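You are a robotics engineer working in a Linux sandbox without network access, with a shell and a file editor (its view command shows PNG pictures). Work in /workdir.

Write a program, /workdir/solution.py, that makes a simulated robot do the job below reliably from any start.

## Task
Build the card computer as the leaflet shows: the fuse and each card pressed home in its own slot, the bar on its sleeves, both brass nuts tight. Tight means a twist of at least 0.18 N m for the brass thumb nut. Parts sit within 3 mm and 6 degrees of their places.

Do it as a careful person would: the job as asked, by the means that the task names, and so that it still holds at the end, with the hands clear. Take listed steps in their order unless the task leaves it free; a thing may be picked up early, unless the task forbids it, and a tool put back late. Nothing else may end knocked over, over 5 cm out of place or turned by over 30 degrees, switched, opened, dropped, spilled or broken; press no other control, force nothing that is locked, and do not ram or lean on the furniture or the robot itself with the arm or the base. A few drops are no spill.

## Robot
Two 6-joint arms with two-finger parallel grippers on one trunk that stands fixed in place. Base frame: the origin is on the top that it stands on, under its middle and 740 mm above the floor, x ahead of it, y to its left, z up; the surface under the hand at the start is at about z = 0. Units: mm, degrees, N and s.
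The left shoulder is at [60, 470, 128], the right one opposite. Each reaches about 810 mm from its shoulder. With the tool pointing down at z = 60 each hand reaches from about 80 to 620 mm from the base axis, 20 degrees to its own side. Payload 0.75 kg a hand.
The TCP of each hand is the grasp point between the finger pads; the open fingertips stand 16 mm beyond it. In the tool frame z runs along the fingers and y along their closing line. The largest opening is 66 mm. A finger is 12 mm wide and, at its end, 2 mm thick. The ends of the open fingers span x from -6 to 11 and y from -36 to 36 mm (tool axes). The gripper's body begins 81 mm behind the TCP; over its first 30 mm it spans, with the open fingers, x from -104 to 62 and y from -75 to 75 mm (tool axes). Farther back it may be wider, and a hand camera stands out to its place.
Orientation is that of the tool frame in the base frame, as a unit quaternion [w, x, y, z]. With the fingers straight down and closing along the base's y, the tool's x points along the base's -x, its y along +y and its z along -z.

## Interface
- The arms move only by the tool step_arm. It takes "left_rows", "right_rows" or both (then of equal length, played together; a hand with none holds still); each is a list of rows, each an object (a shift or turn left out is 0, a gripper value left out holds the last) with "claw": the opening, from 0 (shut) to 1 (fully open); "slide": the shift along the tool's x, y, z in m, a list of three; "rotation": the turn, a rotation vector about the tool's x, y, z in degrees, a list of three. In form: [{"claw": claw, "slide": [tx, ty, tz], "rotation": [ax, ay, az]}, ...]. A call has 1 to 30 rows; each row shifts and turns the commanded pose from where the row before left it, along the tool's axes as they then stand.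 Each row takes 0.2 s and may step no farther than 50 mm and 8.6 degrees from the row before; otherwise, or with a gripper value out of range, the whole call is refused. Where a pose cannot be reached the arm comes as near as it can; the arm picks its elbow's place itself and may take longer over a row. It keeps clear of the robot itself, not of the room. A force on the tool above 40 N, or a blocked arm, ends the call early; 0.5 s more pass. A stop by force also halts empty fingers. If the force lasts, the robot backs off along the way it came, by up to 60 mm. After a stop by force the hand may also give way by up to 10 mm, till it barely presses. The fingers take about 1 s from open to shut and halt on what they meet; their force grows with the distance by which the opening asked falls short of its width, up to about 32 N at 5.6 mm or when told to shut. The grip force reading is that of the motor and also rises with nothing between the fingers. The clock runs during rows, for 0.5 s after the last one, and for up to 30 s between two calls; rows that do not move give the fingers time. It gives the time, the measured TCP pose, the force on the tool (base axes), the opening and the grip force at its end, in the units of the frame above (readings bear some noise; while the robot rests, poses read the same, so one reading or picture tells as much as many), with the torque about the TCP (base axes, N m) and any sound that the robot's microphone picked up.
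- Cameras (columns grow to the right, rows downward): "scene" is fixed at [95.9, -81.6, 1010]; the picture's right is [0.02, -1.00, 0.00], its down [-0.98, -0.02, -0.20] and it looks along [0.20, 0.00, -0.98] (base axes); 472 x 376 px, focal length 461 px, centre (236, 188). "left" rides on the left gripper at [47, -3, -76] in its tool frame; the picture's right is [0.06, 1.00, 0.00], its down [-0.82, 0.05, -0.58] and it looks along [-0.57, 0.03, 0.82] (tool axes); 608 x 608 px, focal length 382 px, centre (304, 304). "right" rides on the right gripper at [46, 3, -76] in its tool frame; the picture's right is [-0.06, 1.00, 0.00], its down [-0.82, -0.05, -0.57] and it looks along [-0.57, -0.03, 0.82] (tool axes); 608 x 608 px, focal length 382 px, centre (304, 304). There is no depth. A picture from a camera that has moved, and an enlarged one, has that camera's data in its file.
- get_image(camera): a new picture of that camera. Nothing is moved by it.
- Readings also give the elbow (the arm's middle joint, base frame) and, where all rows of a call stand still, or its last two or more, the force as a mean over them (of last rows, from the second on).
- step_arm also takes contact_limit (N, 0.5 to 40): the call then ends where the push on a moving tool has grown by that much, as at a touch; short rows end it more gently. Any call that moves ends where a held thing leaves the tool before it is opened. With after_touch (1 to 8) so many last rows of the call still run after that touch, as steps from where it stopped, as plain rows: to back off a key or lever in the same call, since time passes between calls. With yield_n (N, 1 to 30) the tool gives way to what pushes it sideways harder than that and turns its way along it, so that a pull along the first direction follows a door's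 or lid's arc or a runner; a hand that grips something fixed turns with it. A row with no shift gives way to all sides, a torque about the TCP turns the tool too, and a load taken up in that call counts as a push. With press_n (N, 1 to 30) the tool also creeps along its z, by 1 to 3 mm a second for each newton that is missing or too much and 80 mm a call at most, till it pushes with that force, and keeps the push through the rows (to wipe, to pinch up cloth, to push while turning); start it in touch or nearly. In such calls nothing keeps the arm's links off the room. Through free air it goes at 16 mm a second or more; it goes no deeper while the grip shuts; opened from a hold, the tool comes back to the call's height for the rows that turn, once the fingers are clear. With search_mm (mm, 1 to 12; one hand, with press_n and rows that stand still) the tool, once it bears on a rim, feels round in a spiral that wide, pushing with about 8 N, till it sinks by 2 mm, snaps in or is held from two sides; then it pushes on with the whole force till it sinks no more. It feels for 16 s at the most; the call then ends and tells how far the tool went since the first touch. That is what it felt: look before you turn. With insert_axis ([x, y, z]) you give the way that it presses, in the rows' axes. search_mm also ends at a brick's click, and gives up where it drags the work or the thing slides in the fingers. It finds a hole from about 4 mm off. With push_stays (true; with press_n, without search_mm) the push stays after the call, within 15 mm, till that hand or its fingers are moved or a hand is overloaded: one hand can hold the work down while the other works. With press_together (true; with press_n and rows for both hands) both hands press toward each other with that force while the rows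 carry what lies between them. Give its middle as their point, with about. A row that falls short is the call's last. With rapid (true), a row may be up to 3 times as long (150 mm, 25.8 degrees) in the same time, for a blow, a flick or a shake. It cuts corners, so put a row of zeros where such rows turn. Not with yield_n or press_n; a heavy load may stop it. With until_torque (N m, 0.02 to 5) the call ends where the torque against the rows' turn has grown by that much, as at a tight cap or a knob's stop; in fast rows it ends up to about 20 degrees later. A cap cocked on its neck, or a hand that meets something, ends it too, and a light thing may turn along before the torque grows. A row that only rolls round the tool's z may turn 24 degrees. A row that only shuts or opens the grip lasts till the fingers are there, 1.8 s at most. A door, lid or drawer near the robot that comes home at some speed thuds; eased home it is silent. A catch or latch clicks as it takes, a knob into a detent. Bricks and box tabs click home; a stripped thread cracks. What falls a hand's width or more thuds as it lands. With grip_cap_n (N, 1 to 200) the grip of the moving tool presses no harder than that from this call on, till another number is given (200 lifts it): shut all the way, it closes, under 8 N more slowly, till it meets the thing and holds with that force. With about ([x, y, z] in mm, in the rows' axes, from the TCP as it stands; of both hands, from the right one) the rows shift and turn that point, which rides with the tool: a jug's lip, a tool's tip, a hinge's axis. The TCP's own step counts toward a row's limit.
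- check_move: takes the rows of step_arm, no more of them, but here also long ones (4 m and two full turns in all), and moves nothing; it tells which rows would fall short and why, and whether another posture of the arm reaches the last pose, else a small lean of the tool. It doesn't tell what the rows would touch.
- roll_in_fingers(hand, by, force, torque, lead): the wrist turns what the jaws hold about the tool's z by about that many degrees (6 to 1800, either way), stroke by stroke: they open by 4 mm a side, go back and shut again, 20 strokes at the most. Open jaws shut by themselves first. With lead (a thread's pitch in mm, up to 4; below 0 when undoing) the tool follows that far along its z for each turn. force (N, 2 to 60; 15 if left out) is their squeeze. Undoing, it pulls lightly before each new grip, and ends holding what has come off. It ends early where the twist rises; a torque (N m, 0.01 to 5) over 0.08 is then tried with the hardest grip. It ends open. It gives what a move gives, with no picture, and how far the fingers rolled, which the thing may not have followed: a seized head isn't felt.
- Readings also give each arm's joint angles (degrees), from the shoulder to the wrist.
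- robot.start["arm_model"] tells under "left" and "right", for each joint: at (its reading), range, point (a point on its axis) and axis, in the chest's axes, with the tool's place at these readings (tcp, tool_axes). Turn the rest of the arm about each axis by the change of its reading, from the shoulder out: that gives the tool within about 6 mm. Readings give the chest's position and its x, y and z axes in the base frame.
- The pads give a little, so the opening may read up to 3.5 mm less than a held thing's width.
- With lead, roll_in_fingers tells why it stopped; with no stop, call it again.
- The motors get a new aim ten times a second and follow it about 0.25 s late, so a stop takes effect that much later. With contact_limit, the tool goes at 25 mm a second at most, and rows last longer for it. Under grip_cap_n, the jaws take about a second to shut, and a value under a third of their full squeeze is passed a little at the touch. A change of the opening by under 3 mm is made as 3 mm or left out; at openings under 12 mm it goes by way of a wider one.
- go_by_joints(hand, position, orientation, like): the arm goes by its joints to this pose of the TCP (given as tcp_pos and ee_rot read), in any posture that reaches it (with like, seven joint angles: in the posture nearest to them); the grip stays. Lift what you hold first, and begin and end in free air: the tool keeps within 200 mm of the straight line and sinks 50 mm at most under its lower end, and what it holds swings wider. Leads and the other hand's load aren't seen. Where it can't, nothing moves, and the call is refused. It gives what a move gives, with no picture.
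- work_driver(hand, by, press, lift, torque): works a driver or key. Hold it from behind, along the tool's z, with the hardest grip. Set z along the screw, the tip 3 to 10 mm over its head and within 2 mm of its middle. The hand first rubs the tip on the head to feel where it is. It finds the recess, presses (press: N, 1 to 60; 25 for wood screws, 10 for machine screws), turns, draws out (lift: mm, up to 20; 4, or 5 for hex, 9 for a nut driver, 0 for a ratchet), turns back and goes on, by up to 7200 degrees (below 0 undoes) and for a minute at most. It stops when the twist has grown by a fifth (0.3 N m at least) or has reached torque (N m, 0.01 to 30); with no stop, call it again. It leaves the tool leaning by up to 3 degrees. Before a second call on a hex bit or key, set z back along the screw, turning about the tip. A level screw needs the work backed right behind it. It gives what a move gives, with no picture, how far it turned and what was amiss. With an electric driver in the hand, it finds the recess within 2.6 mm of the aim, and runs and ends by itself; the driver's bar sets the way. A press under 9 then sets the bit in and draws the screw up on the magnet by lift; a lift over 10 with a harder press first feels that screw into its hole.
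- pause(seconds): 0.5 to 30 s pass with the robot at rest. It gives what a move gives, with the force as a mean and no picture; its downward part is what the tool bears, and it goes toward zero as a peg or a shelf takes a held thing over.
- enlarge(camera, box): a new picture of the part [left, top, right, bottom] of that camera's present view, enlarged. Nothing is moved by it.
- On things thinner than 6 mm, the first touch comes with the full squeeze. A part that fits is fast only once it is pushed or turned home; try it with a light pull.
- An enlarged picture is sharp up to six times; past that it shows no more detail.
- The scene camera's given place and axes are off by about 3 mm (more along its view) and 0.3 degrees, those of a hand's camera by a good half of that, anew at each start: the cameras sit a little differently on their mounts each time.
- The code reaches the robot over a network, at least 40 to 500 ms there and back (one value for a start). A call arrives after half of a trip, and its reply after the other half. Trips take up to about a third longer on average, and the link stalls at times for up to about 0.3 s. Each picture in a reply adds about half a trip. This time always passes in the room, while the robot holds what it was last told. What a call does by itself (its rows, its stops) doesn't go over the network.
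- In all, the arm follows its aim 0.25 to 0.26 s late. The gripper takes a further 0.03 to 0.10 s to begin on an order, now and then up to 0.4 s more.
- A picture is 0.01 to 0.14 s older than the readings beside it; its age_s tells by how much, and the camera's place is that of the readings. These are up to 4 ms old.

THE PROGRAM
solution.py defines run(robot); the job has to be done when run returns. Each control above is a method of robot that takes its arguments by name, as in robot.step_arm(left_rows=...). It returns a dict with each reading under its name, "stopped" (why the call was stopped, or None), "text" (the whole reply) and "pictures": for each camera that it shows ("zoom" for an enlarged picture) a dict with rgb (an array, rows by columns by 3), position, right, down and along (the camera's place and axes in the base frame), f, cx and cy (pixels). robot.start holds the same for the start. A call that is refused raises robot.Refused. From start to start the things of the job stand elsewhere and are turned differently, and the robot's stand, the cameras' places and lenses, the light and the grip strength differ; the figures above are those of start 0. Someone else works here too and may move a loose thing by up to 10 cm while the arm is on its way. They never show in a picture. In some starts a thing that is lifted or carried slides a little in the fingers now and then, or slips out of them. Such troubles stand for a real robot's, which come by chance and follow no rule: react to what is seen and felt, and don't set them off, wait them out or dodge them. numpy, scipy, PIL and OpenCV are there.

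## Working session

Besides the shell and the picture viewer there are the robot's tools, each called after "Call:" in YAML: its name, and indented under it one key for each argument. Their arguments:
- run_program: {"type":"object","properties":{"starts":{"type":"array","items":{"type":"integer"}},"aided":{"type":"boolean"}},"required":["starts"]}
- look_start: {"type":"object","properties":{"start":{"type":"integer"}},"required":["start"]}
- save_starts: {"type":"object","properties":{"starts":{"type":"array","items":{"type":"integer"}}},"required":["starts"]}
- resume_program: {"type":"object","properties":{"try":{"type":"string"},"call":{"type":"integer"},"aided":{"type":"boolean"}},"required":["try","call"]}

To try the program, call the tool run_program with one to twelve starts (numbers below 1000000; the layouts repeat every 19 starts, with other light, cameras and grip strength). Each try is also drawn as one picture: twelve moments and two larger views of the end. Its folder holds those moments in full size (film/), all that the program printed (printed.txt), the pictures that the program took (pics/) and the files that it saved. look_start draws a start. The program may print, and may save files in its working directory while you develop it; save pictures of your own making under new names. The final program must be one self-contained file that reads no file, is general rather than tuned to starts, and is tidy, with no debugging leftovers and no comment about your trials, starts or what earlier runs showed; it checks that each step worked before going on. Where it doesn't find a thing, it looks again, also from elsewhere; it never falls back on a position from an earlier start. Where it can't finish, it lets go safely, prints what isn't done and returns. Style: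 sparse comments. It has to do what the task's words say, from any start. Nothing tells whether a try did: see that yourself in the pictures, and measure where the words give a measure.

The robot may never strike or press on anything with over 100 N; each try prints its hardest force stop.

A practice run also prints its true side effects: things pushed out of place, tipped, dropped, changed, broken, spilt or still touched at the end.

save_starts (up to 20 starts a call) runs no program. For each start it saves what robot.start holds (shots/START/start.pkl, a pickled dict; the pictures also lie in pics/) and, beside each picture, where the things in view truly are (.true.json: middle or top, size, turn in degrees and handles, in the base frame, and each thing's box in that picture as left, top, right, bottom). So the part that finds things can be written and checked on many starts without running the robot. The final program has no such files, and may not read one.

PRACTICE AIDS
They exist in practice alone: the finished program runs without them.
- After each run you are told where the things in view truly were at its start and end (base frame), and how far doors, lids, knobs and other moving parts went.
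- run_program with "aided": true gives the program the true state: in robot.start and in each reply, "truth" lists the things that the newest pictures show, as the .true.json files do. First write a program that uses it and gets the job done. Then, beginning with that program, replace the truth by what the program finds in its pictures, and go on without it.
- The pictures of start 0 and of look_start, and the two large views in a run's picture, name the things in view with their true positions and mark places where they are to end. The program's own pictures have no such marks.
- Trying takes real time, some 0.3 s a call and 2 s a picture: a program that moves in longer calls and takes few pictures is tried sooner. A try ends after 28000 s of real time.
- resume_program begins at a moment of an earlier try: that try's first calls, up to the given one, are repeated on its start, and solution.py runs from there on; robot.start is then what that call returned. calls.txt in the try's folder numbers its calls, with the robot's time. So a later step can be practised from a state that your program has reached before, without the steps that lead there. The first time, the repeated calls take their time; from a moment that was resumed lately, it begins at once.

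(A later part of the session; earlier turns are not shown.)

```bash
cd /workdir; cat src/b_parts.py
```

```text
# ---------------------------------------------------------------- the parts

BENCH, STEEL, GREEN, DARK, CREAM = (101, 120, 135), (180, 182, 184), (35, 100, 60), (42, 41, 41), (205, 203, 190)
BRASS, FUSE_GREEN = (205, 155, 35), (40, 150, 50)
BACKDROPS = np.array([BENCH, (100, 55, 68), (235, 232, 222)])
CARD_COLOURS = {"processor": (190, 50, 50), "memory": (45, 85, 160), "program": (180, 140, 30),
                "video": (205, 203, 190), "sound": (100, 60, 155), "serial": (220, 115, 40)}
SLOT_X = {name: 32.0 * (i - 2.5) for i, name in enumerate(CARD_COLOURS)}
ROD_X, ROD_TOP, BOARD_TOP, GUIDE_TOP = 112.0, 109.5, 9.5, 52.0
SOCKET = np.array([-112.05, -42.1, 26.2])

# Hue, saturation and value ranges, after white balance on the bench.
TINTS = {"bench": ((188, 222), (0.13, 0.42), (45, 200)), "pink": ((325, 372), (0.18, 0.62), (45, 256)),
         "processor": ((350, 372), (0.55, 1), (70, 256)), "memory": ((208, 232), (0.46, 1), (60, 256)),
         "program": ((34, 62), (0.42, 1), (70, 256)), "video": ((0, 360), (0, 0.2), (135, 256)),
         "sound": ((252, 292), (0.3, 1), (55, 256)), "serial": ((13, 32), (0.52, 1), (80, 256)),
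         "brass": ((30, 70), (0.16, 1), (70, 256)), "fuse": ((100, 140), (0.35, 1), (85, 256)),
         "steel": ((0, 360), (0, 0.15), (85, 256)), "black": ((0, 360), (0, 1), (0, 48))}


def board_pieces():
    pieces = [box((-131.6, 131.6), (-71.6, 71.6), (0, 3), STEEL), box((-126, 126), (-60.1, 60.1), (7.9, BOARD_TOP), GREEN),
              box(SOCKET[0] + np.array([-5.9, 5.9]), SOCKET[1] + np.array([-16.8, 16.8]), (BOARD_TOP, SOCKET[2]), DARK)]
    for name, x in SLOT_X.items():
        pieces += [box((x - 4.85, x + 4.85), (-31.5, 42.2), (BOARD_TOP, 20.6), DARK),
                   box((x - 13.3, x - 4.85), (-23.8, 33.9), (BOARD_TOP, 20), CARD_COLOURS[name])]
    slots = list(SLOT_X.values())
    for s in (-1, 1):
        pieces.append(box((-92, 92), (51.5 * s, 55.1 * s), (BOARD_TOP, GUIDE_TOP), CREAM))
        pieces += [box((x - 1.1, x + 1.1), (46.7 * s, 51.5 * s), (BOARD_TOP, GUIDE_TOP - 5), (70, 70, 65), True) for x in slots]
        for a, b in zip([-93.1] + slots, slots + [93.1]):
            top = [(a + (3.1 if a > -90 else 1.1), GUIDE_TOP), (b - (3.1 if b < 90 else 1.1), GUIDE_TOP)]
            outline = top + [(x, z) for x in (a + 1.1, b - 1.1) for z in (BOARD_TOP, GUIDE_TOP - 4)]
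            pieces.append(Piece([(x, y * s, z) for x, z in outline for y in (46.5, 51.5)], CREAM))
        pieces.append(cylinder(ROD_X * s, 0, 3, (BOARD_TOP, ROD_TOP), (130, 135, 130), True, 8))
    return pieces


def both_fingers(points, width):
    return [np.array(points) * [1, s, 1] + [0, s * width / 2, 0] for s in (-1, 1)]


def finger_outline(width):
    """The fingers as their own camera sees them, with only their three sharp outlines as edges."""
    corners = [(-1.6, 0, 15.75), (7.55, 0, 15.75), (-21.75, 5.6, -40), (7.55, 4.65, 15.75), (15.05, 19.1, -20),
               (15.05, 3.6, -20), (-21.75, 27, -40), (-1.6, 4.65, 15.75)]
    fingers = both_fingers(corners, width)
    shape = Shape([Piece(p, DARK, True) for p in fingers])
    shape.edges = np.array([[p[a], p[b], (0.6, 0, -0.8), (-0.6, 0, 0.8)] for p in fingers for a, b in ((0, 1), (0, 2), (3, 4))])
    return shape


def finger_blind(width):
    """A generous hull of both fingers."""
    blade = [(x, y, 17) for x in (-2.5, 9) for y in (-0.8, 5)] + [(17, 3, -20), (17, 22, -20), (-30, 6, -60), (-30, 36, -60)]
    knuckle = [(x, y, z) for x, z in ((17, -20), (25, -28), (29, -42), (20, -66), (-30, -66)) for y in (5, 40)]
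    return Shape([Piece(p, DARK, True) for part in (blade, knuckle) for p in both_fingers(part, width)])


def hand_pieces(width):
    """Hulls of the fingers, their rail, the two cameras and the wrist."""
    blade = [(x, y, 15.75) for x in (-1.6, 7.6) for y in (0, 2.5)] + [(x, y, -20) for x in (-15, 16) for y in (3, 17)]
    knuckle = [(x, y, z) for xs, ys, z in (((-15, 16), (3, 17), -20), ((-28, 31), (4, 27), -48), ((-29, 30), (4, 28), -81))
               for x in xs for y in ys]
    rail = [(x * i, y * j, z) for x, y in ((22, 76), (35, 42)) for i in (-1, 1) for j in (-1, 1) for z in (-81, -108)]
    return ([Piece(p, DARK, True) for part in (blade, knuckle) for p in both_fingers(part, width)]
            + [Piece(rail, DARK, True), box((20, 63), (-11, 11), (-101, -78), DARK, True),
               box((-119, -35), (-24, 24), (-145, -93), DARK, True), box((-42, 42), (-42, 42), (-240, -108), DARK, True)])


class Grip:
    """A way to hold a part: the point between the fingertips, the hand's direction, and the width there."""

    def __init__(self, point, yaw, tilt, width=0.0, room=0.0, cost=0.0, pad=(3, 0, 11), axes=np.eye(4)):
        self.pose = axes @ hand_pose(point, yaw, tilt) @ inv(frame(*pad))
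        self.width, self.opening, self.cost = width, width + room, cost


def upright_grips(height, yaws, tilts, width, room):
    """Grips from above. The camera sees best when the fingers are swung back a little."""
    return [Grip((0, 0, height), yaw, tilt, width, room, abs(tilt + 10) / 25 + max(tilt, 0) / 12) for yaw in yaws for tilt in tilts]


def flat_grips(points, yaws, tilts, width, room, cost=0.0):
    """Grips on a part that lies on either face. A point is x, y and the fingertips' depth below the part's middle."""
    return [Grip((x, y, 6.6 * np.cos(np.radians(abs(tilt) - 45)) - depth), yaw, tilt, width, room, cost + abs(tilt) / 60,
                 axes=frame(rz=face) @ frame(ry=90)) for face in (0, 180) for x, y, depth in points for yaw in yaws for tilt in tilts]


def pushes(point, yaws):
    """Ways to press on a point with the shut fingers."""
    return [Grip(point, yaw, tilt, cost=abs(tilt) / 8, pad=(3 + 4.6 * np.sign(tilt), 0, 15.75)) for yaw in yaws for tilt in range(-40, 41, 5)]


class Part:
    """Something to be fitted. Its frame is at its foot, and its first piece is the one that its tint shows."""

    twins = [frame()]           # turns that leave it the same
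    spread = [6, 6, 1.2, 0.3, 1, 6]
    play = [0.3, 0.3, 4, 0.2, 0.2, 0.1]     # how its pose may vary, once it is in its place
    tips = [(0, 0, 0)]          # what has to meet its place
    pull = 15.0                 # lift that frees it from its holder
    catch = 2.5                 # height over its place down to which a light push takes it
    feel = 8.0                  # that push
    least = 0.7                 # share of its edges that a picture has to show
    span = 170.0
    awkward = np.inf            # cost of a grip from which it pays to set the part down elsewhere first
    presses, moves = [], 0

    def __init__(self, name, tint, pieces, goal):
        self.name, self.tint, self.shape, self.goal = name, tint, Shape(pieces), goal
        self.centre, self.tip = pieces[0].points.mean(0), np.mean(self.tips, axis=0)
        self.focus = (self.centre + self.tip) / 2
        self.surface = np.vstack([piece.surface(6) for piece in pieces])
        self.pose = self.held = None
        self.done = False

    def place(self):
        return apply(self.pose, self.centre)


class Card(Part):
    pull, entry, catch, feel, least, span = 45.0, 30.5, 9.0, 10.0, 0.5, 240.0
    tips, play = [(0, -50, 8), (0, 50, 8)], [0.7, 1, 4, 1.5, 1, 0.5]
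    restings = [[frame(z=6, rz=a) @ frame(ry=-2) for a in range(-90, 90, 10)]]
    grips = upright_grips(66, (-90, 90), range(-40, 46, 5), 12, 11)
    presses = pushes((0, 3, 76), (-90, 90))

    def __init__(self, name):
        pieces = [bevelled((-6, 6), (-25, 25), (58, 76), 1.3, CARD_COLOURS[name]), box((-0.8, 0.8), (-50, 50), (8, 61.8), GREEN),
                  box((-0.8, 0.8), (-25, 34), (0, 8), (150, 115, 40))]
        super().__init__(f"{name} card", name, pieces, frame(SLOT_X[name], 0, 13.8))


class Fuse(Part):
    entry, catch, feel, awkward = 12.2, 9.5, 10.0, 10.0
    tips, play = [(0, -8.5, -12), (0, 8.5, -12)], [0.7, 0.7, 4, 1.5, 1.5, 0.7]
    twins = [frame(), frame(rz=180)]
    restings = [[frame(z=z, rz=a) @ frame(ry=90) for a in range(0, 360, 15)] for z in (4.4, 4.4 + BOARD_TOP)]
    spread = [5, 5, 5, 9, 9, 9]
    grips = (flat_grips([(-11, 0, 3.2)], (0, 180), range(-55, 56, 5), 29, 12)
             + flat_grips([(-4.3, y, 3.2) for y in (-8.5, 8.5)], (-90, 90), range(-30, 41, 10), 33, 12, 1.0))
    presses = pushes((0, 0, 20.8), range(0, 360, 90))

    def __init__(self):
        pieces = [box((-4.1, 4.1), (-14.5, 14.5), (0, 20.8), FUSE_GREEN)]
        pieces += [box((-0.4, 0.4), (4.5 * s, 12.4 * s), (-12.1, 0), STEEL) for s in (-1, 1)]
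        super().__init__("fuse", "fuse", pieces, frame(*SOCKET))


class Sleeve(Part):
    pull, entry, awkward = 32.0, 100.0, 26.0
    twins = [frame(rz=a) for a in range(0, 360, 15)]
    restings = [[frame()], [frame(z=6)]]
    spread = [6, 6, 1.2, 0.5, 0.5, 0.01]
    grips = upright_grips(66, range(0, 360, 15), range(-50, 61, 10), 14, 18)

    def __init__(self, x):
        pieces = [cylinder(0, 0, 6.7, (0, 81), (25, 25, 25)), cylinder(0, 0, 6.65, (80.9, 81.03), (80, 80, 80), True),
                  cylinder(0, 0, 3.5, (81, 81.06), (10, 10, 10), sides=10)]
        super().__init__("sleeve", "black", pieces, frame(x, 0, BOARD_TOP))


class Bar(Part):
    entry, span = 19.0, 220.0
    tips = [(-ROD_X, 0, 0), (ROD_X, 0, 0)]
    twins = [frame(), frame(rz=180)]
    restings = [[frame(z=14, rz=a) for a in range(-90, 90, 2)]]
    spread = [12, 6, 1.5, 0.5, 0.3, 4]
    grips = upright_grips(4.5, (0, 180), range(-20, 31, 10), 20, 16)

    def __init__(self):
        pieces = [box((-124, 124), (-10, 10), (0, 8), STEEL)] + [cylinder(x, 0, 3.3, (7.9, 8.02), DARK, sides=10) for x in (-ROD_X, ROD_X)]
        super().__init__("bar", "steel", pieces, frame(0, 0, BOARD_TOP + 81))


class Nut(Part):
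    entry, catch, feel, awkward = 11.0, 10.0, 5.0, 16.0
    twins = [frame(rz=a) for a in range(0, 360, 15)]
    restings = [[frame()]]
    spread = [6, 6, 1.2, 0.5, 0.5, 0.01]
    grips = [Grip((0, 0, 9), yaw, 0, 24.6, 16, pad=(0, 0, 10)) for yaw in range(0, 360, 15)]

    def __init__(self, x):
        pieces = [cylinder(0, 0, 11.9, (5, 13), BRASS), cylinder(0, 0, 6.5, (0, 5), BRASS, True, 12),
                  cylinder(0, 0, 3.1, (12.9, 13.03), DARK, sides=10)]
        super().__init__("nut", "brass", pieces, frame(x, 0, BOARD_TOP + 89))
```

```bash
cd /workdir; cat src/d_arm.py
```

```text
# ---------------------------------------------------------------- the arms

class Link:
    """The connection to the robot, with its latest readings."""

    def __init__(self, robot):
        self.robot = robot
        self.state = dict(robot.start)
        self.start_pictures = robot.start["pictures"]

    def call(self, control, **arguments):
        try:
            reply = getattr(self.robot, control)(**arguments)
        except self.robot.Refused as refusal:
            raise Trouble(f"{control} was refused: {refusal}") from None
        self.state.update(reply)
        return reply

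    def picture(self, camera, window=None):
        if window is None:
            return self.call("get_image", camera=camera)["pictures"][camera]
        return self.call("enlarge", camera=camera, box=window)["pictures"]["zoom"]


def camera_pose(picture):
    return with_axes(picture["position"], [picture[k] for k in ("right", "down", "along")])


class Kinematics:
    """One arm's geometry. A Kalman filter learns how its readings err: joint offsets, sag, base and camera mount."""

    PRIOR = np.r_[1, 1, 1, 2.5, 2.5, 3, 2, 2.5, 4, 4, 20, 20, 4, 0.5, 0.5, 3, 0.2, 0.2, 0.3, 0.2, 0.2, 0.2]
    SCATTER = np.diag(np.square([0.3, 0.3, 0.3, 0.07, 0.07, 0.07]))

    def __init__(self, state, side):
        model = state["arm_model"][side]
        self.used = [i for i, axis in enumerate(model["axis"]) if norm(axis) > 0.5]
        chest = with_axes(state["chest position"], state["chest axes"])
        self.zero = np.array(model["at"])[self.used]
        self.limits = np.array(model["range"])[self.used]
        self.pivots = apply(chest, np.array(model["point"])[self.used])
        self.axes = unit(np.array(model["axis"])[self.used]) @ chest[:3, :3].T
        self.rest = chest @ with_axes(model["tcp"], model["tool_axes"])
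        self.wrist = apply(inv(self.rest), self.pivots[4])
        self.world = np.eye(4)
        self.errors = np.zeros(len(self.PRIOR))
        self.doubt = np.diag(np.square(self.PRIOR))

    def chain(self, q):
        """Tool pose, and the point and direction of each joint, in the robot's base frame."""
        T, points, axes = np.eye(4), [], []
        for point, axis, angle in zip(self.pivots, self.axes, q - self.zero):
            points.append(T[:3, :3] @ point + T[:3, 3])
            axes.append(T[:3, :3] @ axis)
            joint = frame(0, 0, 0, *(axis * angle))
            joint[:3, 3] = point - joint[:3, :3] @ point
            T = T @ joint
        return T @ self.rest, np.array(points), np.array(axes)

    def solve(self, pose):
        """Joint angles for a pose in the base frame, elbow up and wrist bent down; None when out of reach."""
        axes, shoulder = self.axes, self.pivots[1]
        upper, fore = self.pivots[2] - shoulder, self.pivots[4] - self.pivots[2]
        wrist = apply(pose, self.wrist) - shoulder
        cosine = (wrist @ wrist - upper @ upper - fore @ fore) / (2 * norm(upper) * norm(fore))
        if abs(cosine) > 1:
            return None
        q = np.zeros(6)

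        def turned(*joints):
            return np.linalg.multi_dot([np.eye(3)] + [frame(0, 0, 0, *(axes[j] * q[j]))[:3, :3] for j in joints])

        q[0] = angle_about(axes[0], np.cross(axes[1], UP), wrist)
        q[2] = np.degrees(np.arccos(cosine)) - angle_about(axes[2], upper, fore)
        q[1] = angle_about(axes[1], upper + turned(2) @ fore, wrist @ turned(0))
        left = turned(0, 1, 2).T @ pose[:3, :3] @ self.rest[:3, :3].T
        pointing = left @ self.rest[:3, 2]
        q[3] = angle_about(axes[3], self.rest[:3, 2], pointing)
        q[4] = angle_about(axes[4], self.rest[:3, 2], pointing @ turned(3))
        q[5] = angle_about(axes[5], axes[4], left @ axes[4] @ turned(3, 4))
        return (q + self.zero + 180) % 360 - 180

    def loads(self, q):
        """The weight's leverage on each joint."""
        T, points, axes = self.chain(q)
        masses = np.array([points[1] + points[2], points[2] + points[4], 1.2 * points[4] + 0.8 * T[:3, 3]]) / 2
        load = [(masses[first:] - points[j]).sum(0) @ [axes[j, 1], -axes[j, 0], 0] for j, first in ((1, 0), (2, 1), (3, 2), (4, 2))]
        return np.r_[0, load, 0] / 1200

    def give(self, q, errors):
        """How far each joint truly stands from its reading."""
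        return errors[:6] + np.r_[0, errors[6:10], 0] * self.loads(q)

    def command(self, q):
        """The joint angles to ask for, as the shoulder comes to rest below its command."""
        return q - [0, 2.3, 0, 0, 0, 0] * (self.loads(q) - self.loads(self.zero))

    def base(self, errors):
        return self.world @ frame(*self.pivots[0]) @ frame(*errors[10:16]) @ frame(*-self.pivots[0])

    def corrected(self, q, reading, errors):
        bent = self.chain(q + self.give(q, errors))[0]
        return self.base(errors) @ bent @ inv(self.chain(q)[0]) @ reading @ frame(*errors[16:])

    def posture(self, target):
        """The joint readings that put the tool at the target; None when out of reach."""
        q = self.solve(inv(self.base(self.errors)) @ target @ inv(frame(*self.errors[16:])))
        if q is None:
            return None
        q = q - self.give(q - self.give(q, self.errors), self.errors)
        return q if (q > self.limits[:, 0] + 3).all() and (q < self.limits[:, 1] - 3).all() else None

    def predict(self, q):
        return self.base(self.errors) @ self.chain(q + self.give(q, self.errors))[0] @ frame(*self.errors[16:])

    def strain(self, target):
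        """A cost that grows as the arm nears a stretched elbow, a straight wrist or a joint's limit."""
        q = self.posture(target)
        if q is None or q[2] < 26 or q[4] < 15:
            return np.inf
        room = np.minimum(q - self.limits[:, 0], self.limits[:, 1] - q)
        return (max(0, 60 - q[2]) / 15) ** 2 + (max(0, 40 - q[4]) / 15) ** 2 + np.maximum(0, 2 - room / 8).sum() + abs(q[5]) / 300

    def uncertainty(self, q, reading):
        """Sensitivity of the tool's pose (in its own axes) to the errors, and its covariance."""
        back = inv(self.corrected(q, reading, self.errors))
        trials = self.errors + 0.01 * np.eye(len(self.errors))
        H = np.array([gap(np.eye(4), back @ self.corrected(q, reading, e)) / 0.01 for e in trials]).T
        return H, H @ self.doubt @ H.T + self.SCATTER

    def learn(self, H, covariance, change, information):
        gain = self.doubt @ H.T @ inv(covariance)
        self.errors = self.errors + gain @ change
        self.doubt = self.doubt - gain @ (covariance - inv(inv(covariance) + information)) @ gain.T


class Arm(Kinematics):
    SLACK = np.array([1.0, 1.5, 1.2, 1.4, 0.7, 0.8])

    def __init__(self, link, side):
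        super().__init__(link.state, side)
        self.link, self.side = link, side
        self.mount = inv(self.rest) @ camera_pose(link.state["pictures"][side])
        self.gains = white_balance([link.state["pictures"][side]])
        self.aim = self.reading()
        self.parked, self.anchor, self.side_of_slack = False, None, None

    def value(self, name):
        return self.link.state[f"{self.side}_{name}"]

    def joints(self):
        return np.array(self.value("joint angles"))[self.used]

    def width(self):
        return self.value("gripper_width")

    def reading(self):
        T = frame(*self.value("tcp_pos"))
        T[:3, :3] = Rotation.from_quat(np.roll(self.value("ee_rot"), -1)).as_matrix()
        return T

    def tool(self):
        return self.corrected(self.joints(), self.reading(), self.errors)

    def find_fingers(self, picture):
        """Corrects the camera's mount by where it sees the fingers."""
        fit = fit_model(finger_outline(self.width()), np.eye(4), [View(picture, self.mount)], [],
                        [2, 2, 3, 0.15, 0.15, 0.15], self.mount, 5)
        if fit.score > 0.8:
            self.mount = inv(fit.pose) @ self.mount
        return fit.score > 0.8

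    def view(self, picture):
        """The picture with its camera's pose: the one last located, if the arm has not moved since."""
        still = self.anchor is not None and norm(gap(self.anchor[0], self.reading())) < 0.15
        view = View(picture, self.anchor[1] if still else self.tool() @ self.mount, [(finger_blind(self.width()), inv(self.mount))], self.gains)
        view.located = still
        return view

    def locate(self, view, landmark, scene):
        """Corrects the view, and later readings, by where the picture shows the fixed landmark."""
        H, covariance = self.uncertainty(self.joints(), self.reading())
        tool = view.pose @ inv(self.mount)
        lever = apply(inv(tool), np.zeros(3))
        spread = np.c_[np.eye(3), np.radians(np.cross(np.eye(3), lever)).T]
        reach = np.clip(3 * np.sqrt(np.trace(spread @ covariance @ spread.T)), 2.5, 30)
        fit = fit_model(landmark, np.eye(4), [view], scene, covariance, tool, reach)
        change = gap(np.eye(4), inv(tool) @ inv(fit.pose) @ tool)
        if fit.score < 0.62 or fit.count < 60 or change @ inv(covariance) @ change > 60:
            return False
        self.learn(H, covariance, change, fit.information)
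        view.pose, view.located = inv(fit.pose) @ view.pose, True
        self.anchor = self.reading(), view.pose
        return True

    def find_board(self, picture, board):
        """Makes the board's frame this arm's world, if the picture shows it."""
        view = self.view(picture)
        for guess in board_guesses(view):
            fit = fit_model(board, guess, [view], [], [15, 15, 20, 5, 5, 5], reach=16)
            if fit.score > 0.68 and fit.count > 150:
                eye = inv(fit.pose) @ view.pose
                turn = frame(rz=-heading(fit.pose))
                self.world = frame(*(eye[:2, 3] - (turn @ view.pose)[:2, 3])) @ turn
                H, covariance = self.uncertainty(self.joints(), self.reading())
                self.learn(H, covariance, gap(np.eye(4), inv(self.tool()) @ eye @ inv(self.mount)), inv(100 * self.SCATTER))
                return True
        return False

    def step(self, rows, **options):
        return self.link.call("step_arm", **{f"{self.side}_rows": rows}, **options)

    def claw(self, opening, **options):
        self.step([{"claw": float(np.clip(opening / 66, 0, 1))}, {}], **options)

    def roll(self, to, rate, **options):
        """Turns the last joint to this angle. Returns why it stopped early, if it did."""
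        by = to - self.solve(self.aim)[5]
        count, lag = int(abs(by) / rate) + 1, gap(self.reading(), self.aim)
        stopped = self.step([{"rotation": [0, 0, by / count]}] * count + [{}], **options)["stopped"]
        self.aim = self.reading() if stopped else self.aim @ frame(rz=by)
        if stopped:
            self.play([moved(self.aim, lag[:3])])
        return stopped

    def play(self, poses):
        """Commands a list of poses (as read). Returns why it stopped early, if it did."""
        self.side_of_slack = None
        poses = [T for a, b in zip([self.aim] + poses, poses) for T in line(a, b, 40, 8)]
        for first in range(0, len(poses), 28):
            chunk = poses[first:first + 28]
            steps = [inv(a) @ b for a, b in zip([self.aim] + chunk, chunk)]
            stopped = self.step([{"slide": (s[:3, 3] / 1000).tolist(), "rotation": turn_of(s).tolist()} for s in steps] + [{}])["stopped"]
            self.aim = self.reading() if stopped else chunk[-1]
            if stopped:
                return stopped
        return None

    def nudged(self, change):
        """The present command, shifted and turned in world axes."""
        return moved(self.aim, (np.reshape(np.r_[change, 0, 0, 0][:6], (2, 3)) @ self.world[:3, :3]).ravel())

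    def shift(self, change, step=12.0):
        return self.play(line(self.aim, self.nudged(change), step))

    def swing(self, postures):
        stopped = self.play([self.chain(q)[0] for q in postures])
        if stopped:
            raise Trouble(f"the {self.side} arm was stopped on its way ({stopped})")

    def settle(self, target, within, tries, tips=((0, 0, 0),)):
        """Steers to the target. Every try comes in from above and from the same side, so that friction acts alike."""
        q, above = self.posture(target), self.posture(raised(target, 12))
        if q is None or above is None:
            raise Trouble(f"the {self.side} arm cannot reach its target")
        before = self.side_of_slack
        way = np.where(np.abs(above - q) > 0.3, np.sign(above - q), [1, -1, -1, 1, 1, 1] if before is None else before)
        slack = way * np.maximum(np.abs(above - q), self.SLACK)
        for attempt in range(tries):
            wary = 8 * (attempt == 0 and not np.array_equal(way, before))
            q = self.solve(self.nudged(gap(self.tool(), raised(target, wary)) * (0.8 if attempt else 1)))
            if q is None:
                break
            self.swing([q + k * slack for k in (0.5, 1, 1, 0.66, 0.33, 0.13, 0)])
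            self.side_of_slack = way
            if near(self.tool(), target, tips, within):
                return True
        return False

    def relax(self):
        """After settling, brings the command to the middle of the joints' slack, so that the hand doesn't creep."""
        if self.side_of_slack is not None:
            self.swing([self.solve(self.aim) + 0.3 * self.SLACK * self.side_of_slack])

    def lift(self, height, step=7.0):
        """Goes straight up. The joints first take up their slack, or the tool would start off sideways."""
        start, q, above = self.tool(), self.solve(self.aim), self.solve(raised(self.aim, 10))
        if q is not None and above is not None:
            self.swing([q + 0.7 * self.SLACK * np.clip((above - q) / 0.3, -1, 1)])
        for count in range(int(height / step) + 6):
            miss = gap(self.tool(), raised(start, height))
            if miss[2] < 3 or self.shift(np.r_[0.7 * miss[:2], min(step + 2 * count, miss[2] + 1)], 4.0):
                break

    def force(self):
        return self.world[:3, :3] @ self.value("wrist_force")

    def lower(self, target, limit=8.0, firm=0.0, tips=((0, 0, 0),), entry=np.inf):
        """Goes straight down, slowly at the entry's height and giving way sideways, till it has reached the target's height
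        and pushes as firmly as asked, or till the push stays at the limit. Then it eases off. Returns the height left."""
        lag, idle = self.aim[2, 3] - self.reading()[2, 3], self.force()
        limit, stalls, left = min(limit, 36 - idle[2]), 0, np.inf
        for count in range(90):
            misses, push = apply(target, tips) - apply(self.tool(), tips), self.force() - idle
            miss = misses.mean(0)
            stalls = stalls + 1 if push[2] > limit - 1.5 and left + miss[2] < 0.5 else 0
            left = -miss[2]
            if stalls > (2 if firm or norm(miss[:2]) < 0.5 else 5) or (left < 1.0 and push[2] > firm if firm else left < 0.5):
                break
            side = (0 if firm else 0.65) * np.clip(miss[:2], -1.5, 1.5) + (push[2] > 5) * np.clip(0.15 * push[:2], -1.2, 1.2)
            turn = (0 if firm else 0.4) * np.clip(gap(self.tool(), target)[3:], -1, 1)
            drop = np.clip(0.4 * (limit + 1 - push[2]), 0, 2.5) if push[2] > 3.5 else min(4 + count, 7)
            if left > entry - 3:
                astray = norm(misses[:, :2], axis=1).max() > 0.8 and left > entry
                drop = min(drop, np.clip((left - entry) / 2, 0.8, 4) if astray else max(3, left - entry - 3))
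            change = np.r_[side, -min(drop, max(0.9 * left, 2.5 if firm else 1)), turn]
            change[:3] -= np.cross(np.radians(turn), self.tool()[:3, :3] @ np.mean(tips, axis=0))
            if self.shift(change, 3.0):
                break
        if push[2] > 5:
            self.play([raised(self.aim, self.reading()[2, 3] + lag - self.aim[2, 3])])
        return left
```

```bash
cd /workdir; cat src/f_job.py
```

```text
# ---------------------------------------------------------------- the job

# Hand poses in the robot's base frame: x, y, z, yaw, tilt.
PARKING = {"left": (190, 400, 290, -50, 0), "right": (190, -430, 290, 50, 0)}
SURVEY = {"left": [(210, 30, 270, -40, 0), (290, 130, 270, -75, 0), (170, 160, 270, -70, -8), (170, 300, 270, -45, -8),
                   (330, 400, 270, -75, -5)],
          "right": [(130, -230, 270, 10, -5), (130, -200, 270, 80, 0), (270, -130, 270, 45, 0), (320, -290, 270, 80, 5),
                    (290, -430, 270, 70, -8), (140, -400, 270, 45, -8)]}
VARIATIONS = [(0, 0, 0), (30, -25, 20), (-15, 30, -20), (45, 10, -10)]

Plan = collections.namedtuple("Plan", "cost arm grip start goal final", defaults=[True])


def eased(count):
    s = np.arange(1, count + 1) / count
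    return s * s * (3 - 2 * s)


class Job:
    def __init__(self, robot):
        self.link = Link(robot)
        self.arms = [Arm(self.link, side) for side in ("right", "left")]
        self.bench = Bench()
        self.surveys = 0

    def other(self, arm):
        return self.arms[arm is self.arms[0]]

    # ------------------------------------------------------------ getting about

    def sweep(self, arm, *postures, pace=28.0):
        """Moves through the postures, joint by joint."""
        path, q = [], arm.solve(arm.aim)
        q = arm.joints() if q is None else q
        for end in map(arm.command, postures):
            length = norm(arm.chain(end)[0][:3, 3] - arm.chain(q)[0][:3, 3])
            count = int(1.5 * max(length / pace, np.abs(end - q).max() / 6)) + 1
            path += [q + (end - q) * s for s in eased(count)]
            q = end
        arm.swing(path)

    def travel(self, arm, target, load=None):
        """Goes up, across and down to the target, as low as leaves room under the hand and its load."""
        terrain, start, routes = self.bench.terrain(load), arm.tool(), []
        points = hand_points(round(arm.width())) + ([apply(load.held, load.surface)] if load else [])
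        for level in np.arange(0, 260, 20) + max(start[2, 3], target[2, 3]):
            corners = [raised(T, level - T[2, 3]) for T in (start, target)]
            corners = [next((q for dz in range(0, 200, 20) if (q := arm.posture(raised(T, -dz))) is not None and q[2] > 22), None)
                       for T in corners]
            if corners[0] is None or corners[1] is None:
                continue
            path = [arm.predict(corners[0] + (corners[1] - corners[0]) * s) for s in np.linspace(0, 1, 30)]
            direct = norm(gap(start, target)) < 25
            depth = max(terrain.depth(apply(T, group), 4 if direct else 20) for T in path for group in points) + (0 if direct else 15)
            routes.append((max(depth, 0), level, corners))
            if depth <= 0:
                break
        end = arm.posture(target)
        if end is None or not routes or min(routes)[0] > 12:
            raise Trouble(f"no clear way for the {arm.side} arm")
        level, corners = min(routes)[1:]
        rise = arm.predict(corners[0])[2, 3] - start[2, 3]
        if rise > 5:
            arm.shift([0, 0, rise], 20)
        self.sweep(arm, corners[1], end)
        arm.parked = False

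    def park(self, arm):
        if not arm.parked:
            x, y, z, yaw, tilt = PARKING[arm.side]
            self.travel(arm, arm.base(arm.errors) @ hand_pose((x, y, z), yaw, tilt))
            arm.parked = True

    # ------------------------------------------------------------ looking

    def look(self, arm, at=None, span=240.0):
        """A view from the hand's camera, enlarged round a point if one is given, and located by the board if it shows."""
        window = None
        if at is not None:
            whole = arm.view(self.link.start_pictures[arm.side])
            if not whole.located:
                whole = self.look(arm)
            pixel, depth = whole.project(at)
            half = float(np.clip(whole.f * span / depth / 2, 51, 300))
            corner = np.clip(pixel - half, 0, whole.size - 2 * half)
            window = [int(v) for v in np.r_[corner, corner + 2 * half]]
        view = arm.view(self.link.picture(arm.side, window))
        other = self.other(arm)
        view.blinds.append((Shape(hand_pieces(other.width())), inv(view.pose) @ other.tool()))
        if not view.located:
            arm.locate(view, self.bench.board, self.bench.scene()[1:])
        return view

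    def tour(self, arm, variation):
        """Pictures from above the hand's half of the bench, each with its readings."""
        shots, (dx, dy, turn) = [], VARIATIONS[variation % len(VARIATIONS)]
        poses = [(x + dx, y + dy, z, yaw + turn, tilt) for x, y, z, yaw, tilt in SURVEY[arm.side]]
        for x, y, z, yaw, tilt in poses + [PARKING[arm.side]]:
            self.sweep(arm, arm.solve(hand_pose((x, y, z), yaw, tilt)), pace=38)
            shots.append((self.link.picture(arm.side), dict(self.link.state)))
        arm.parked = True
        return shots

    def orient(self, arm):
        """Tours till the camera has shown its fingers and the board. Returns the pictures."""
        shots = []
        for variation in range(len(VARIATIONS)):
            shots += self.tour(arm, variation)
            arm.gains = white_balance([picture for picture, _ in shots])
            if (any(arm.find_fingers(picture) for picture, _ in shots)
                    and any(arm.find_board(picture, self.bench.board) for picture in self.replay(shots))):
                return shots
        raise Trouble(f"the {arm.side} camera doesn't show the computer")

    def survey(self):
        """Finds the parts that are not yet fitted and the things that stand in the way."""
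        views = []
        for arm in self.arms:
            if self.surveys:
                self.park(arm)
                arm.claw(66)
            else:
                x, y, z, yaw, tilt = PARKING[arm.side]
                self.sweep(arm, arm.solve(hand_pose((x, y, z), yaw, tilt)))
        for arm in self.arms:
            shots = self.tour(arm, self.surveys) if self.surveys else self.orient(arm)
            for picture in self.replay(shots):
                arm.locate(arm.view(picture), self.bench.board, self.bench.scene()[1:])
            arm.anchor = None
            views += [arm.view(picture) for picture in self.replay(shots)]
        self.surveys += 1
        self.bench.find_parts(views)
        self.bench.chart(views, self.arms[0].base(self.arms[0].errors)[:3, 3])

    def replay(self, shots):
        """Yields earlier pictures, each with the readings put back to what they were then."""
        now = self.link.state
        try:
            for picture, self.link.state in shots:
                yield picture
        finally:
            self.link.state = now

    def watch(self, arm, part):
        """Brings the other hand's camera to where it has a clear sight of the part."""
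        watcher, terrain, spots = self.other(arm), self.bench.terrain(), []
        if isinstance(part, Bar):
            part.focus = 0.85 * np.array(part.tips[np.argmax(apply(inv(arm.tool()) @ part.pose, part.tips)[:, 0])])
        point = apply(raised(part.pose, -25), part.focus)
        side = 1 if watcher.side == "left" else -1
        hand = np.vstack([apply(arm.tool(), g[::8]) for g in hand_points(round(arm.width()))]
                         + [np.linspace(*apply(arm.base(arm.errors), arm.chain(arm.joints())[1][[2, 4]]), 12)])
        hiding = self.bench.scene(part) + [(Shape(hand_pieces(arm.width())), arm.tool())]
        marks = part.surface[norm(part.surface - part.focus, axis=1) < 70]
        marks = apply(part.pose, marks[::len(marks) // 40 + 1])
        for bearing, distance, height in itertools.product(range(60, 151, 15), (210, 260, 320), (110, 160)):
            offset = apply(frame(rz=side * bearing), [distance, 0, height])
            pose = hand_pose(point + offset, side * bearing + 180, np.degrees(np.arctan2(distance + 20, height + 40)) - 32)
            cost = watcher.strain(pose) + abs(bearing - 120) / 60 + distance / 100 - 1.5 * abs(unit(offset) @ arm.tool()[:3, 1])
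            if cost < np.inf:
                own = np.vstack([apply(pose, g[::8]) for g in hand_points(66)])
                if terrain.depth(own, 20) < -20 and norm(own[:, None] - hand, axis=2).min() > 70:
                    eye = (pose @ watcher.mount)[:3, 3]
                    hidden = np.min([shape.cast(T, eye, unit(marks - eye))[0] for shape, T in hiding], 0) < norm(marks - eye, axis=1) - 3
                    spots.append((cost + 6 * hidden.mean(), pose))
        if spots:
            self.travel(watcher, min(spots, key=lambda s: s[0])[1])
        return bool(spots)

    def sight(self, arm, part):
        """Views of the part from the working hand and, if it is watching, from the other."""
        watcher = self.other(arm)
        views = [] if watcher.parked else [self.look(watcher, apply(part.pose, part.focus), part.span)]
        return [self.look(arm)] + [view for view in views if view.located]

    # ------------------------------------------------------------ choosing a grip

    def effort(self, arm, pose, width, rise, terrain):
        cost = np.inf if pose[2, 2] > -0.4 else arm.strain(pose)
        if cost < np.inf:
            cost += terrain.crowding(pose, width)
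        return cost + arm.strain(raised(pose, rise)) if cost < np.inf else cost

    def plans(self, part, starts, goals):
        """The ways to take the part from one of the starts to one of the goals, the cheapest first."""
        terrain, known, ways, plans = self.bench.terrain(part), {}, [], []

        def effort(arm, pose, width, rise):
            key = arm.side, width, rise, (pose.round(1) + 0.0).tobytes()
            if key not in known:
                known[key] = self.effort(arm, pose, width, rise, terrain)
            return known[key]

        for arm, grip in itertools.product(self.arms, part.grips):
            if len(starts) > 1 or effort(arm, starts[0] @ grip.pose, grip.opening, part.pull + 25) < np.inf:
                ways += [(grip.cost + effort(arm, goal @ grip.pose, grip.width + 8, part.entry + 30), arm, grip, goal) for goal in goals]
        ways = sorted((way for way in ways if way[0] < np.inf), key=lambda way: way[0])
        if len(starts) > 1:
            ways = list({(way[2].pose.round(1)[2, 2], way[0].round(1)): way for way in ways}.values())[:10]
        for (cost, arm, grip, goal), start in itertools.product(ways, starts):
            plans.append(Plan(cost + effort(arm, start @ grip.pose, grip.opening, part.pull + 25), arm, grip, start, goal))
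        return sorted((plan for plan in plans if plan.cost < np.inf), key=lambda plan: plan.cost)

    def choose(self, part, aside=False):
        """A plan that takes the part to its place or else, as a first step, to a free spot from where one does."""
        goals = [part.goal @ twin for twin in part.twins]
        direct = [] if aside else self.plans(part, [part.pose], goals)[:1]
        if part.awkward < np.inf and not (direct and (direct[0].cost < part.awkward or part.moves > 1)):
            terrain, base = self.bench.terrain(part), self.arms[0].base(self.arms[0].errors)
            spots = [apply(base, (x, y, 0)) * [1, 1, 0] for x in range(110, 440, 45) for y in range(-380, 260, 45)]
            spots = [spot for spot in spots if terrain.depth(spot + [[15, 15, 0], [15, -15, 0], [-15, 15, 0], [-15, -15, 0]], 20) <= 0]
            onward = self.plans(part, [frame(*spot) @ resting for spot in spots for resting in part.restings[0]], goals)
            tried = set()
            for later in onward:
                if len(tried) > 60 or (direct and later.cost > direct[0].cost - 6):
                    break
                if id(later.start) not in tried:
                    tried.add(id(later.start))
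                    for first in self.plans(part, [part.pose], [later.start @ twin for twin in part.twins])[:1]:
                        if not direct or first.cost < direct[0].cost - 4:
                            return first._replace(final=False)
        if not direct:
            raise Trouble(f"the {part.name} is out of reach")
        return direct[0]

    def assign(self, part):
        """Of two like parts, takes the one for this place that suits both places best."""
        for other in self.bench.parts:
            if other.name == part.name and other is not part and not other.done and other.pose is not None:
                costs = []
                for _ in range(2):
                    best = [self.plans(p, [p.pose], [p.goal @ twin for twin in p.twins])[:1] for p in (part, other)]
                    costs.append(sum(plan[0].cost if plan else 40 for plan in best))
                    part.pose, other.pose = other.pose, part.pose
                if costs[1] < costs[0]:
                    part.pose, other.pose = other.pose, part.pose

    # ------------------------------------------------------------ picking up

    def recheck(self, arm, part):
        """Looks at the part from close by. Returns how far it is from where it was taken to be."""
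        expected, place = part.pose, part.place()
        if not self.bench.confirm(part, self.look(arm)) or norm(part.place() - place) > 25:
            raise Trouble(f"the {part.name} is not where it was")
        return norm(gap(expected, part.pose))

    def grasp(self, part, plan):
        """Shuts the fingers on the part. Returns whether they hold it."""
        arm, grip = plan.arm, plan.grip
        self.park(self.other(arm))
        if arm.width() < 60:
            arm.claw(66)
        self.travel(arm, raised(part.pose @ grip.pose @ frame(z=-15), 30))
        if self.recheck(arm, part) > 16:
            return False
        arm.settle(raised(part.pose @ grip.pose, 24), (1.5, 6, 1.2), 3)
        if self.recheck(arm, part) > 3:
            arm.settle(raised(part.pose @ grip.pose, 24), (1.5, 6, 1.2), 3)
        arm.claw(grip.opening)
        if arm.lower(part.pose @ grip.pose) < 3:
            arm.claw(0)
            if -4 < arm.width() - grip.width < 2:
                part.held = inv(arm.tool()) @ part.pose
                part.held[1, 3] = inv(grip.pose)[1, 3]
                return True
        arm.claw(grip.opening)
        arm.lift(35)
        return False

    def fetch(self, part, aside=False):
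        """Picks the part up. Returns the plan that goes with the grip."""
        for _ in range(4):
            plan = self.choose(part, aside)
            if self.grasp(part, plan):
                plan.arm.lift(part.pull)
                return plan
        raise Trouble(f"the {part.name} could not be picked up")

    # ------------------------------------------------------------ fitting

    def inspect(self, arm, part, doubt=1.0):
        """Measures how the part sits in the fingers, where it may have slid or swung."""
        part.pose = arm.tool() @ part.held
        views, pads, best = self.sight(arm, part), arm.tool() @ frame(z=11), Fit(None)
        for swing, slide in [(0, 0), (0, 0), (-12, 0), (12, 0), (0, 9), (-25, 0), (25, 0)]:
            guess = raised(pads @ frame(ry=swing) @ frame(z=-11) @ part.held, -slide)
            spread = [2.5 * doubt, 0.4, 2.5 * doubt, 1.5 * doubt, 3.5 * doubt, 1]
            fit = fit_model(part.shape, guess, views, self.bench.scene(part), spread, pads, 10 * doubt)
            best, doubt = max(best, fit, key=lambda f: f.score), 1.0
            if best.score > part.least:
                break
        if best.score < part.least - 0.12:
            raise Trouble(f"the {part.name} doesn't show in the hand")
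        part.pose, part.held = best.pose, inv(arm.tool()) @ best.pose

    def insert(self, arm, part, goal):
        """Brings the held part over its place and leads it in as far as a light push takes it."""
        self.travel(arm, raised(goal, part.entry + 30) @ inv(part.held), part)
        part.pose = arm.tool() @ part.held
        self.watch(arm, part)
        ready = raised(goal, part.entry + 11)
        for attempt in range(8):
            self.inspect(arm, part)
            for _ in range(3):
                arm.settle(ready @ inv(part.held), (1.0, 4, 0.8), 5, apply(part.held, part.tips))
                self.inspect(arm, part, 0.4)
                if near(part.pose, ready, part.tips, (1.6, 6, 1.2)):
                    break
            left = arm.lower(goal @ inv(part.held), part.feel + attempt, 0, apply(part.held, part.tips), part.entry)
            if left < part.catch:
                return
            arm.lift(part.entry + 16 - left)
        raise Trouble(f"the {part.name} doesn't go in")

    def release(self, arm, part, grip):
        part.pose, part.held = arm.tool() @ part.held, None
        arm.claw(grip.width + 10)
        arm.lift(30, 10)

    def set_down(self, arm, part, plan):
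        self.travel(arm, raised(plan.goal, 25) @ inv(part.held), part)
        self.inspect(arm, part)
        target = plan.goal @ inv(part.held)
        arm.settle(raised(target, 12), (2, 6, 2), 3)
        arm.lower(raised(target, -4), limit=4)
        self.release(arm, part, plan.grip)
        part.pose, part.moves = plan.goal, part.moves + 1

    def height_left(self, arm, part):
        """How far the part stands above its place, by sight."""
        views = self.sight(arm, part)
        for chosen in [views] + [[view] for view in views[::-1]]:
            fit = fit_model(part.shape, part.pose, chosen, self.bench.scene(part), part.play, part.pose @ frame(*part.tip), 9)
            if fit.score > part.least - 0.1:
                part.pose = fit.pose
                return fit.pose[2, 3] - part.goal[2, 3]
        raise Trouble(f"the {part.name} doesn't show in its place")

    def press(self, part):
        """Pushes the part home with the fingertips. Returns the arm that did."""
        terrain = self.bench.terrain(part)
        cost, arm, way = min(((way.cost + self.effort(arm, part.pose @ way.pose, 0, 30, terrain), arm, way)
                              for arm in self.arms for way in part.presses), key=lambda option: option[0])
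        if cost == np.inf:
            raise Trouble(f"the {part.name} is out of reach")
        if norm(self.other(arm).tool()[:3, 3] - part.place()) < 150:
            self.park(self.other(arm))
        self.travel(arm, raised(part.pose @ way.pose, 30))
        arm.claw(0)
        self.look(arm)
        arm.settle(raised(part.pose @ way.pose, 9), (1.0, 4, 1.5), 5)
        arm.lower(raised(part.pose @ way.pose, 1))
        arm.lower(raised(part.pose, part.goal[2, 3] - part.pose[2, 3]) @ way.pose, limit=36, firm=28)
        arm.lift(30, 10)
        arm.claw(40)
        return arm

    def screw(self, arm, part):
        for _ in range(6):
            reply = arm.roll(by=1080, lead=1.0, force=15, torque=0.3)
            if "twist" in str(reply["stopped"]):
                break

    def install(self, part):
        self.assign(part)
        plan = self.fetch(part)
        while not plan.final:
            self.set_down(plan.arm, part, plan)
            plan = self.fetch(part)
        arm = plan.arm
        self.insert(arm, part, plan.goal)
        if part.presses:
            arm.lower(plan.goal @ inv(part.held), 32, 24, apply(part.held, part.tips))
        if isinstance(part, Nut):
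            self.screw(arm, part)
        self.release(arm, part, plan.grip)
        part.pose = plan.goal
        self.finish(arm, part)

    def finish(self, arm, part):
        for _ in range(4):
            if self.height_left(arm, part) < 0.9 or not part.presses:
                part.done = True
                return
            arm = self.press(part)
        raise Trouble(f"the {part.name} doesn't go home")
```

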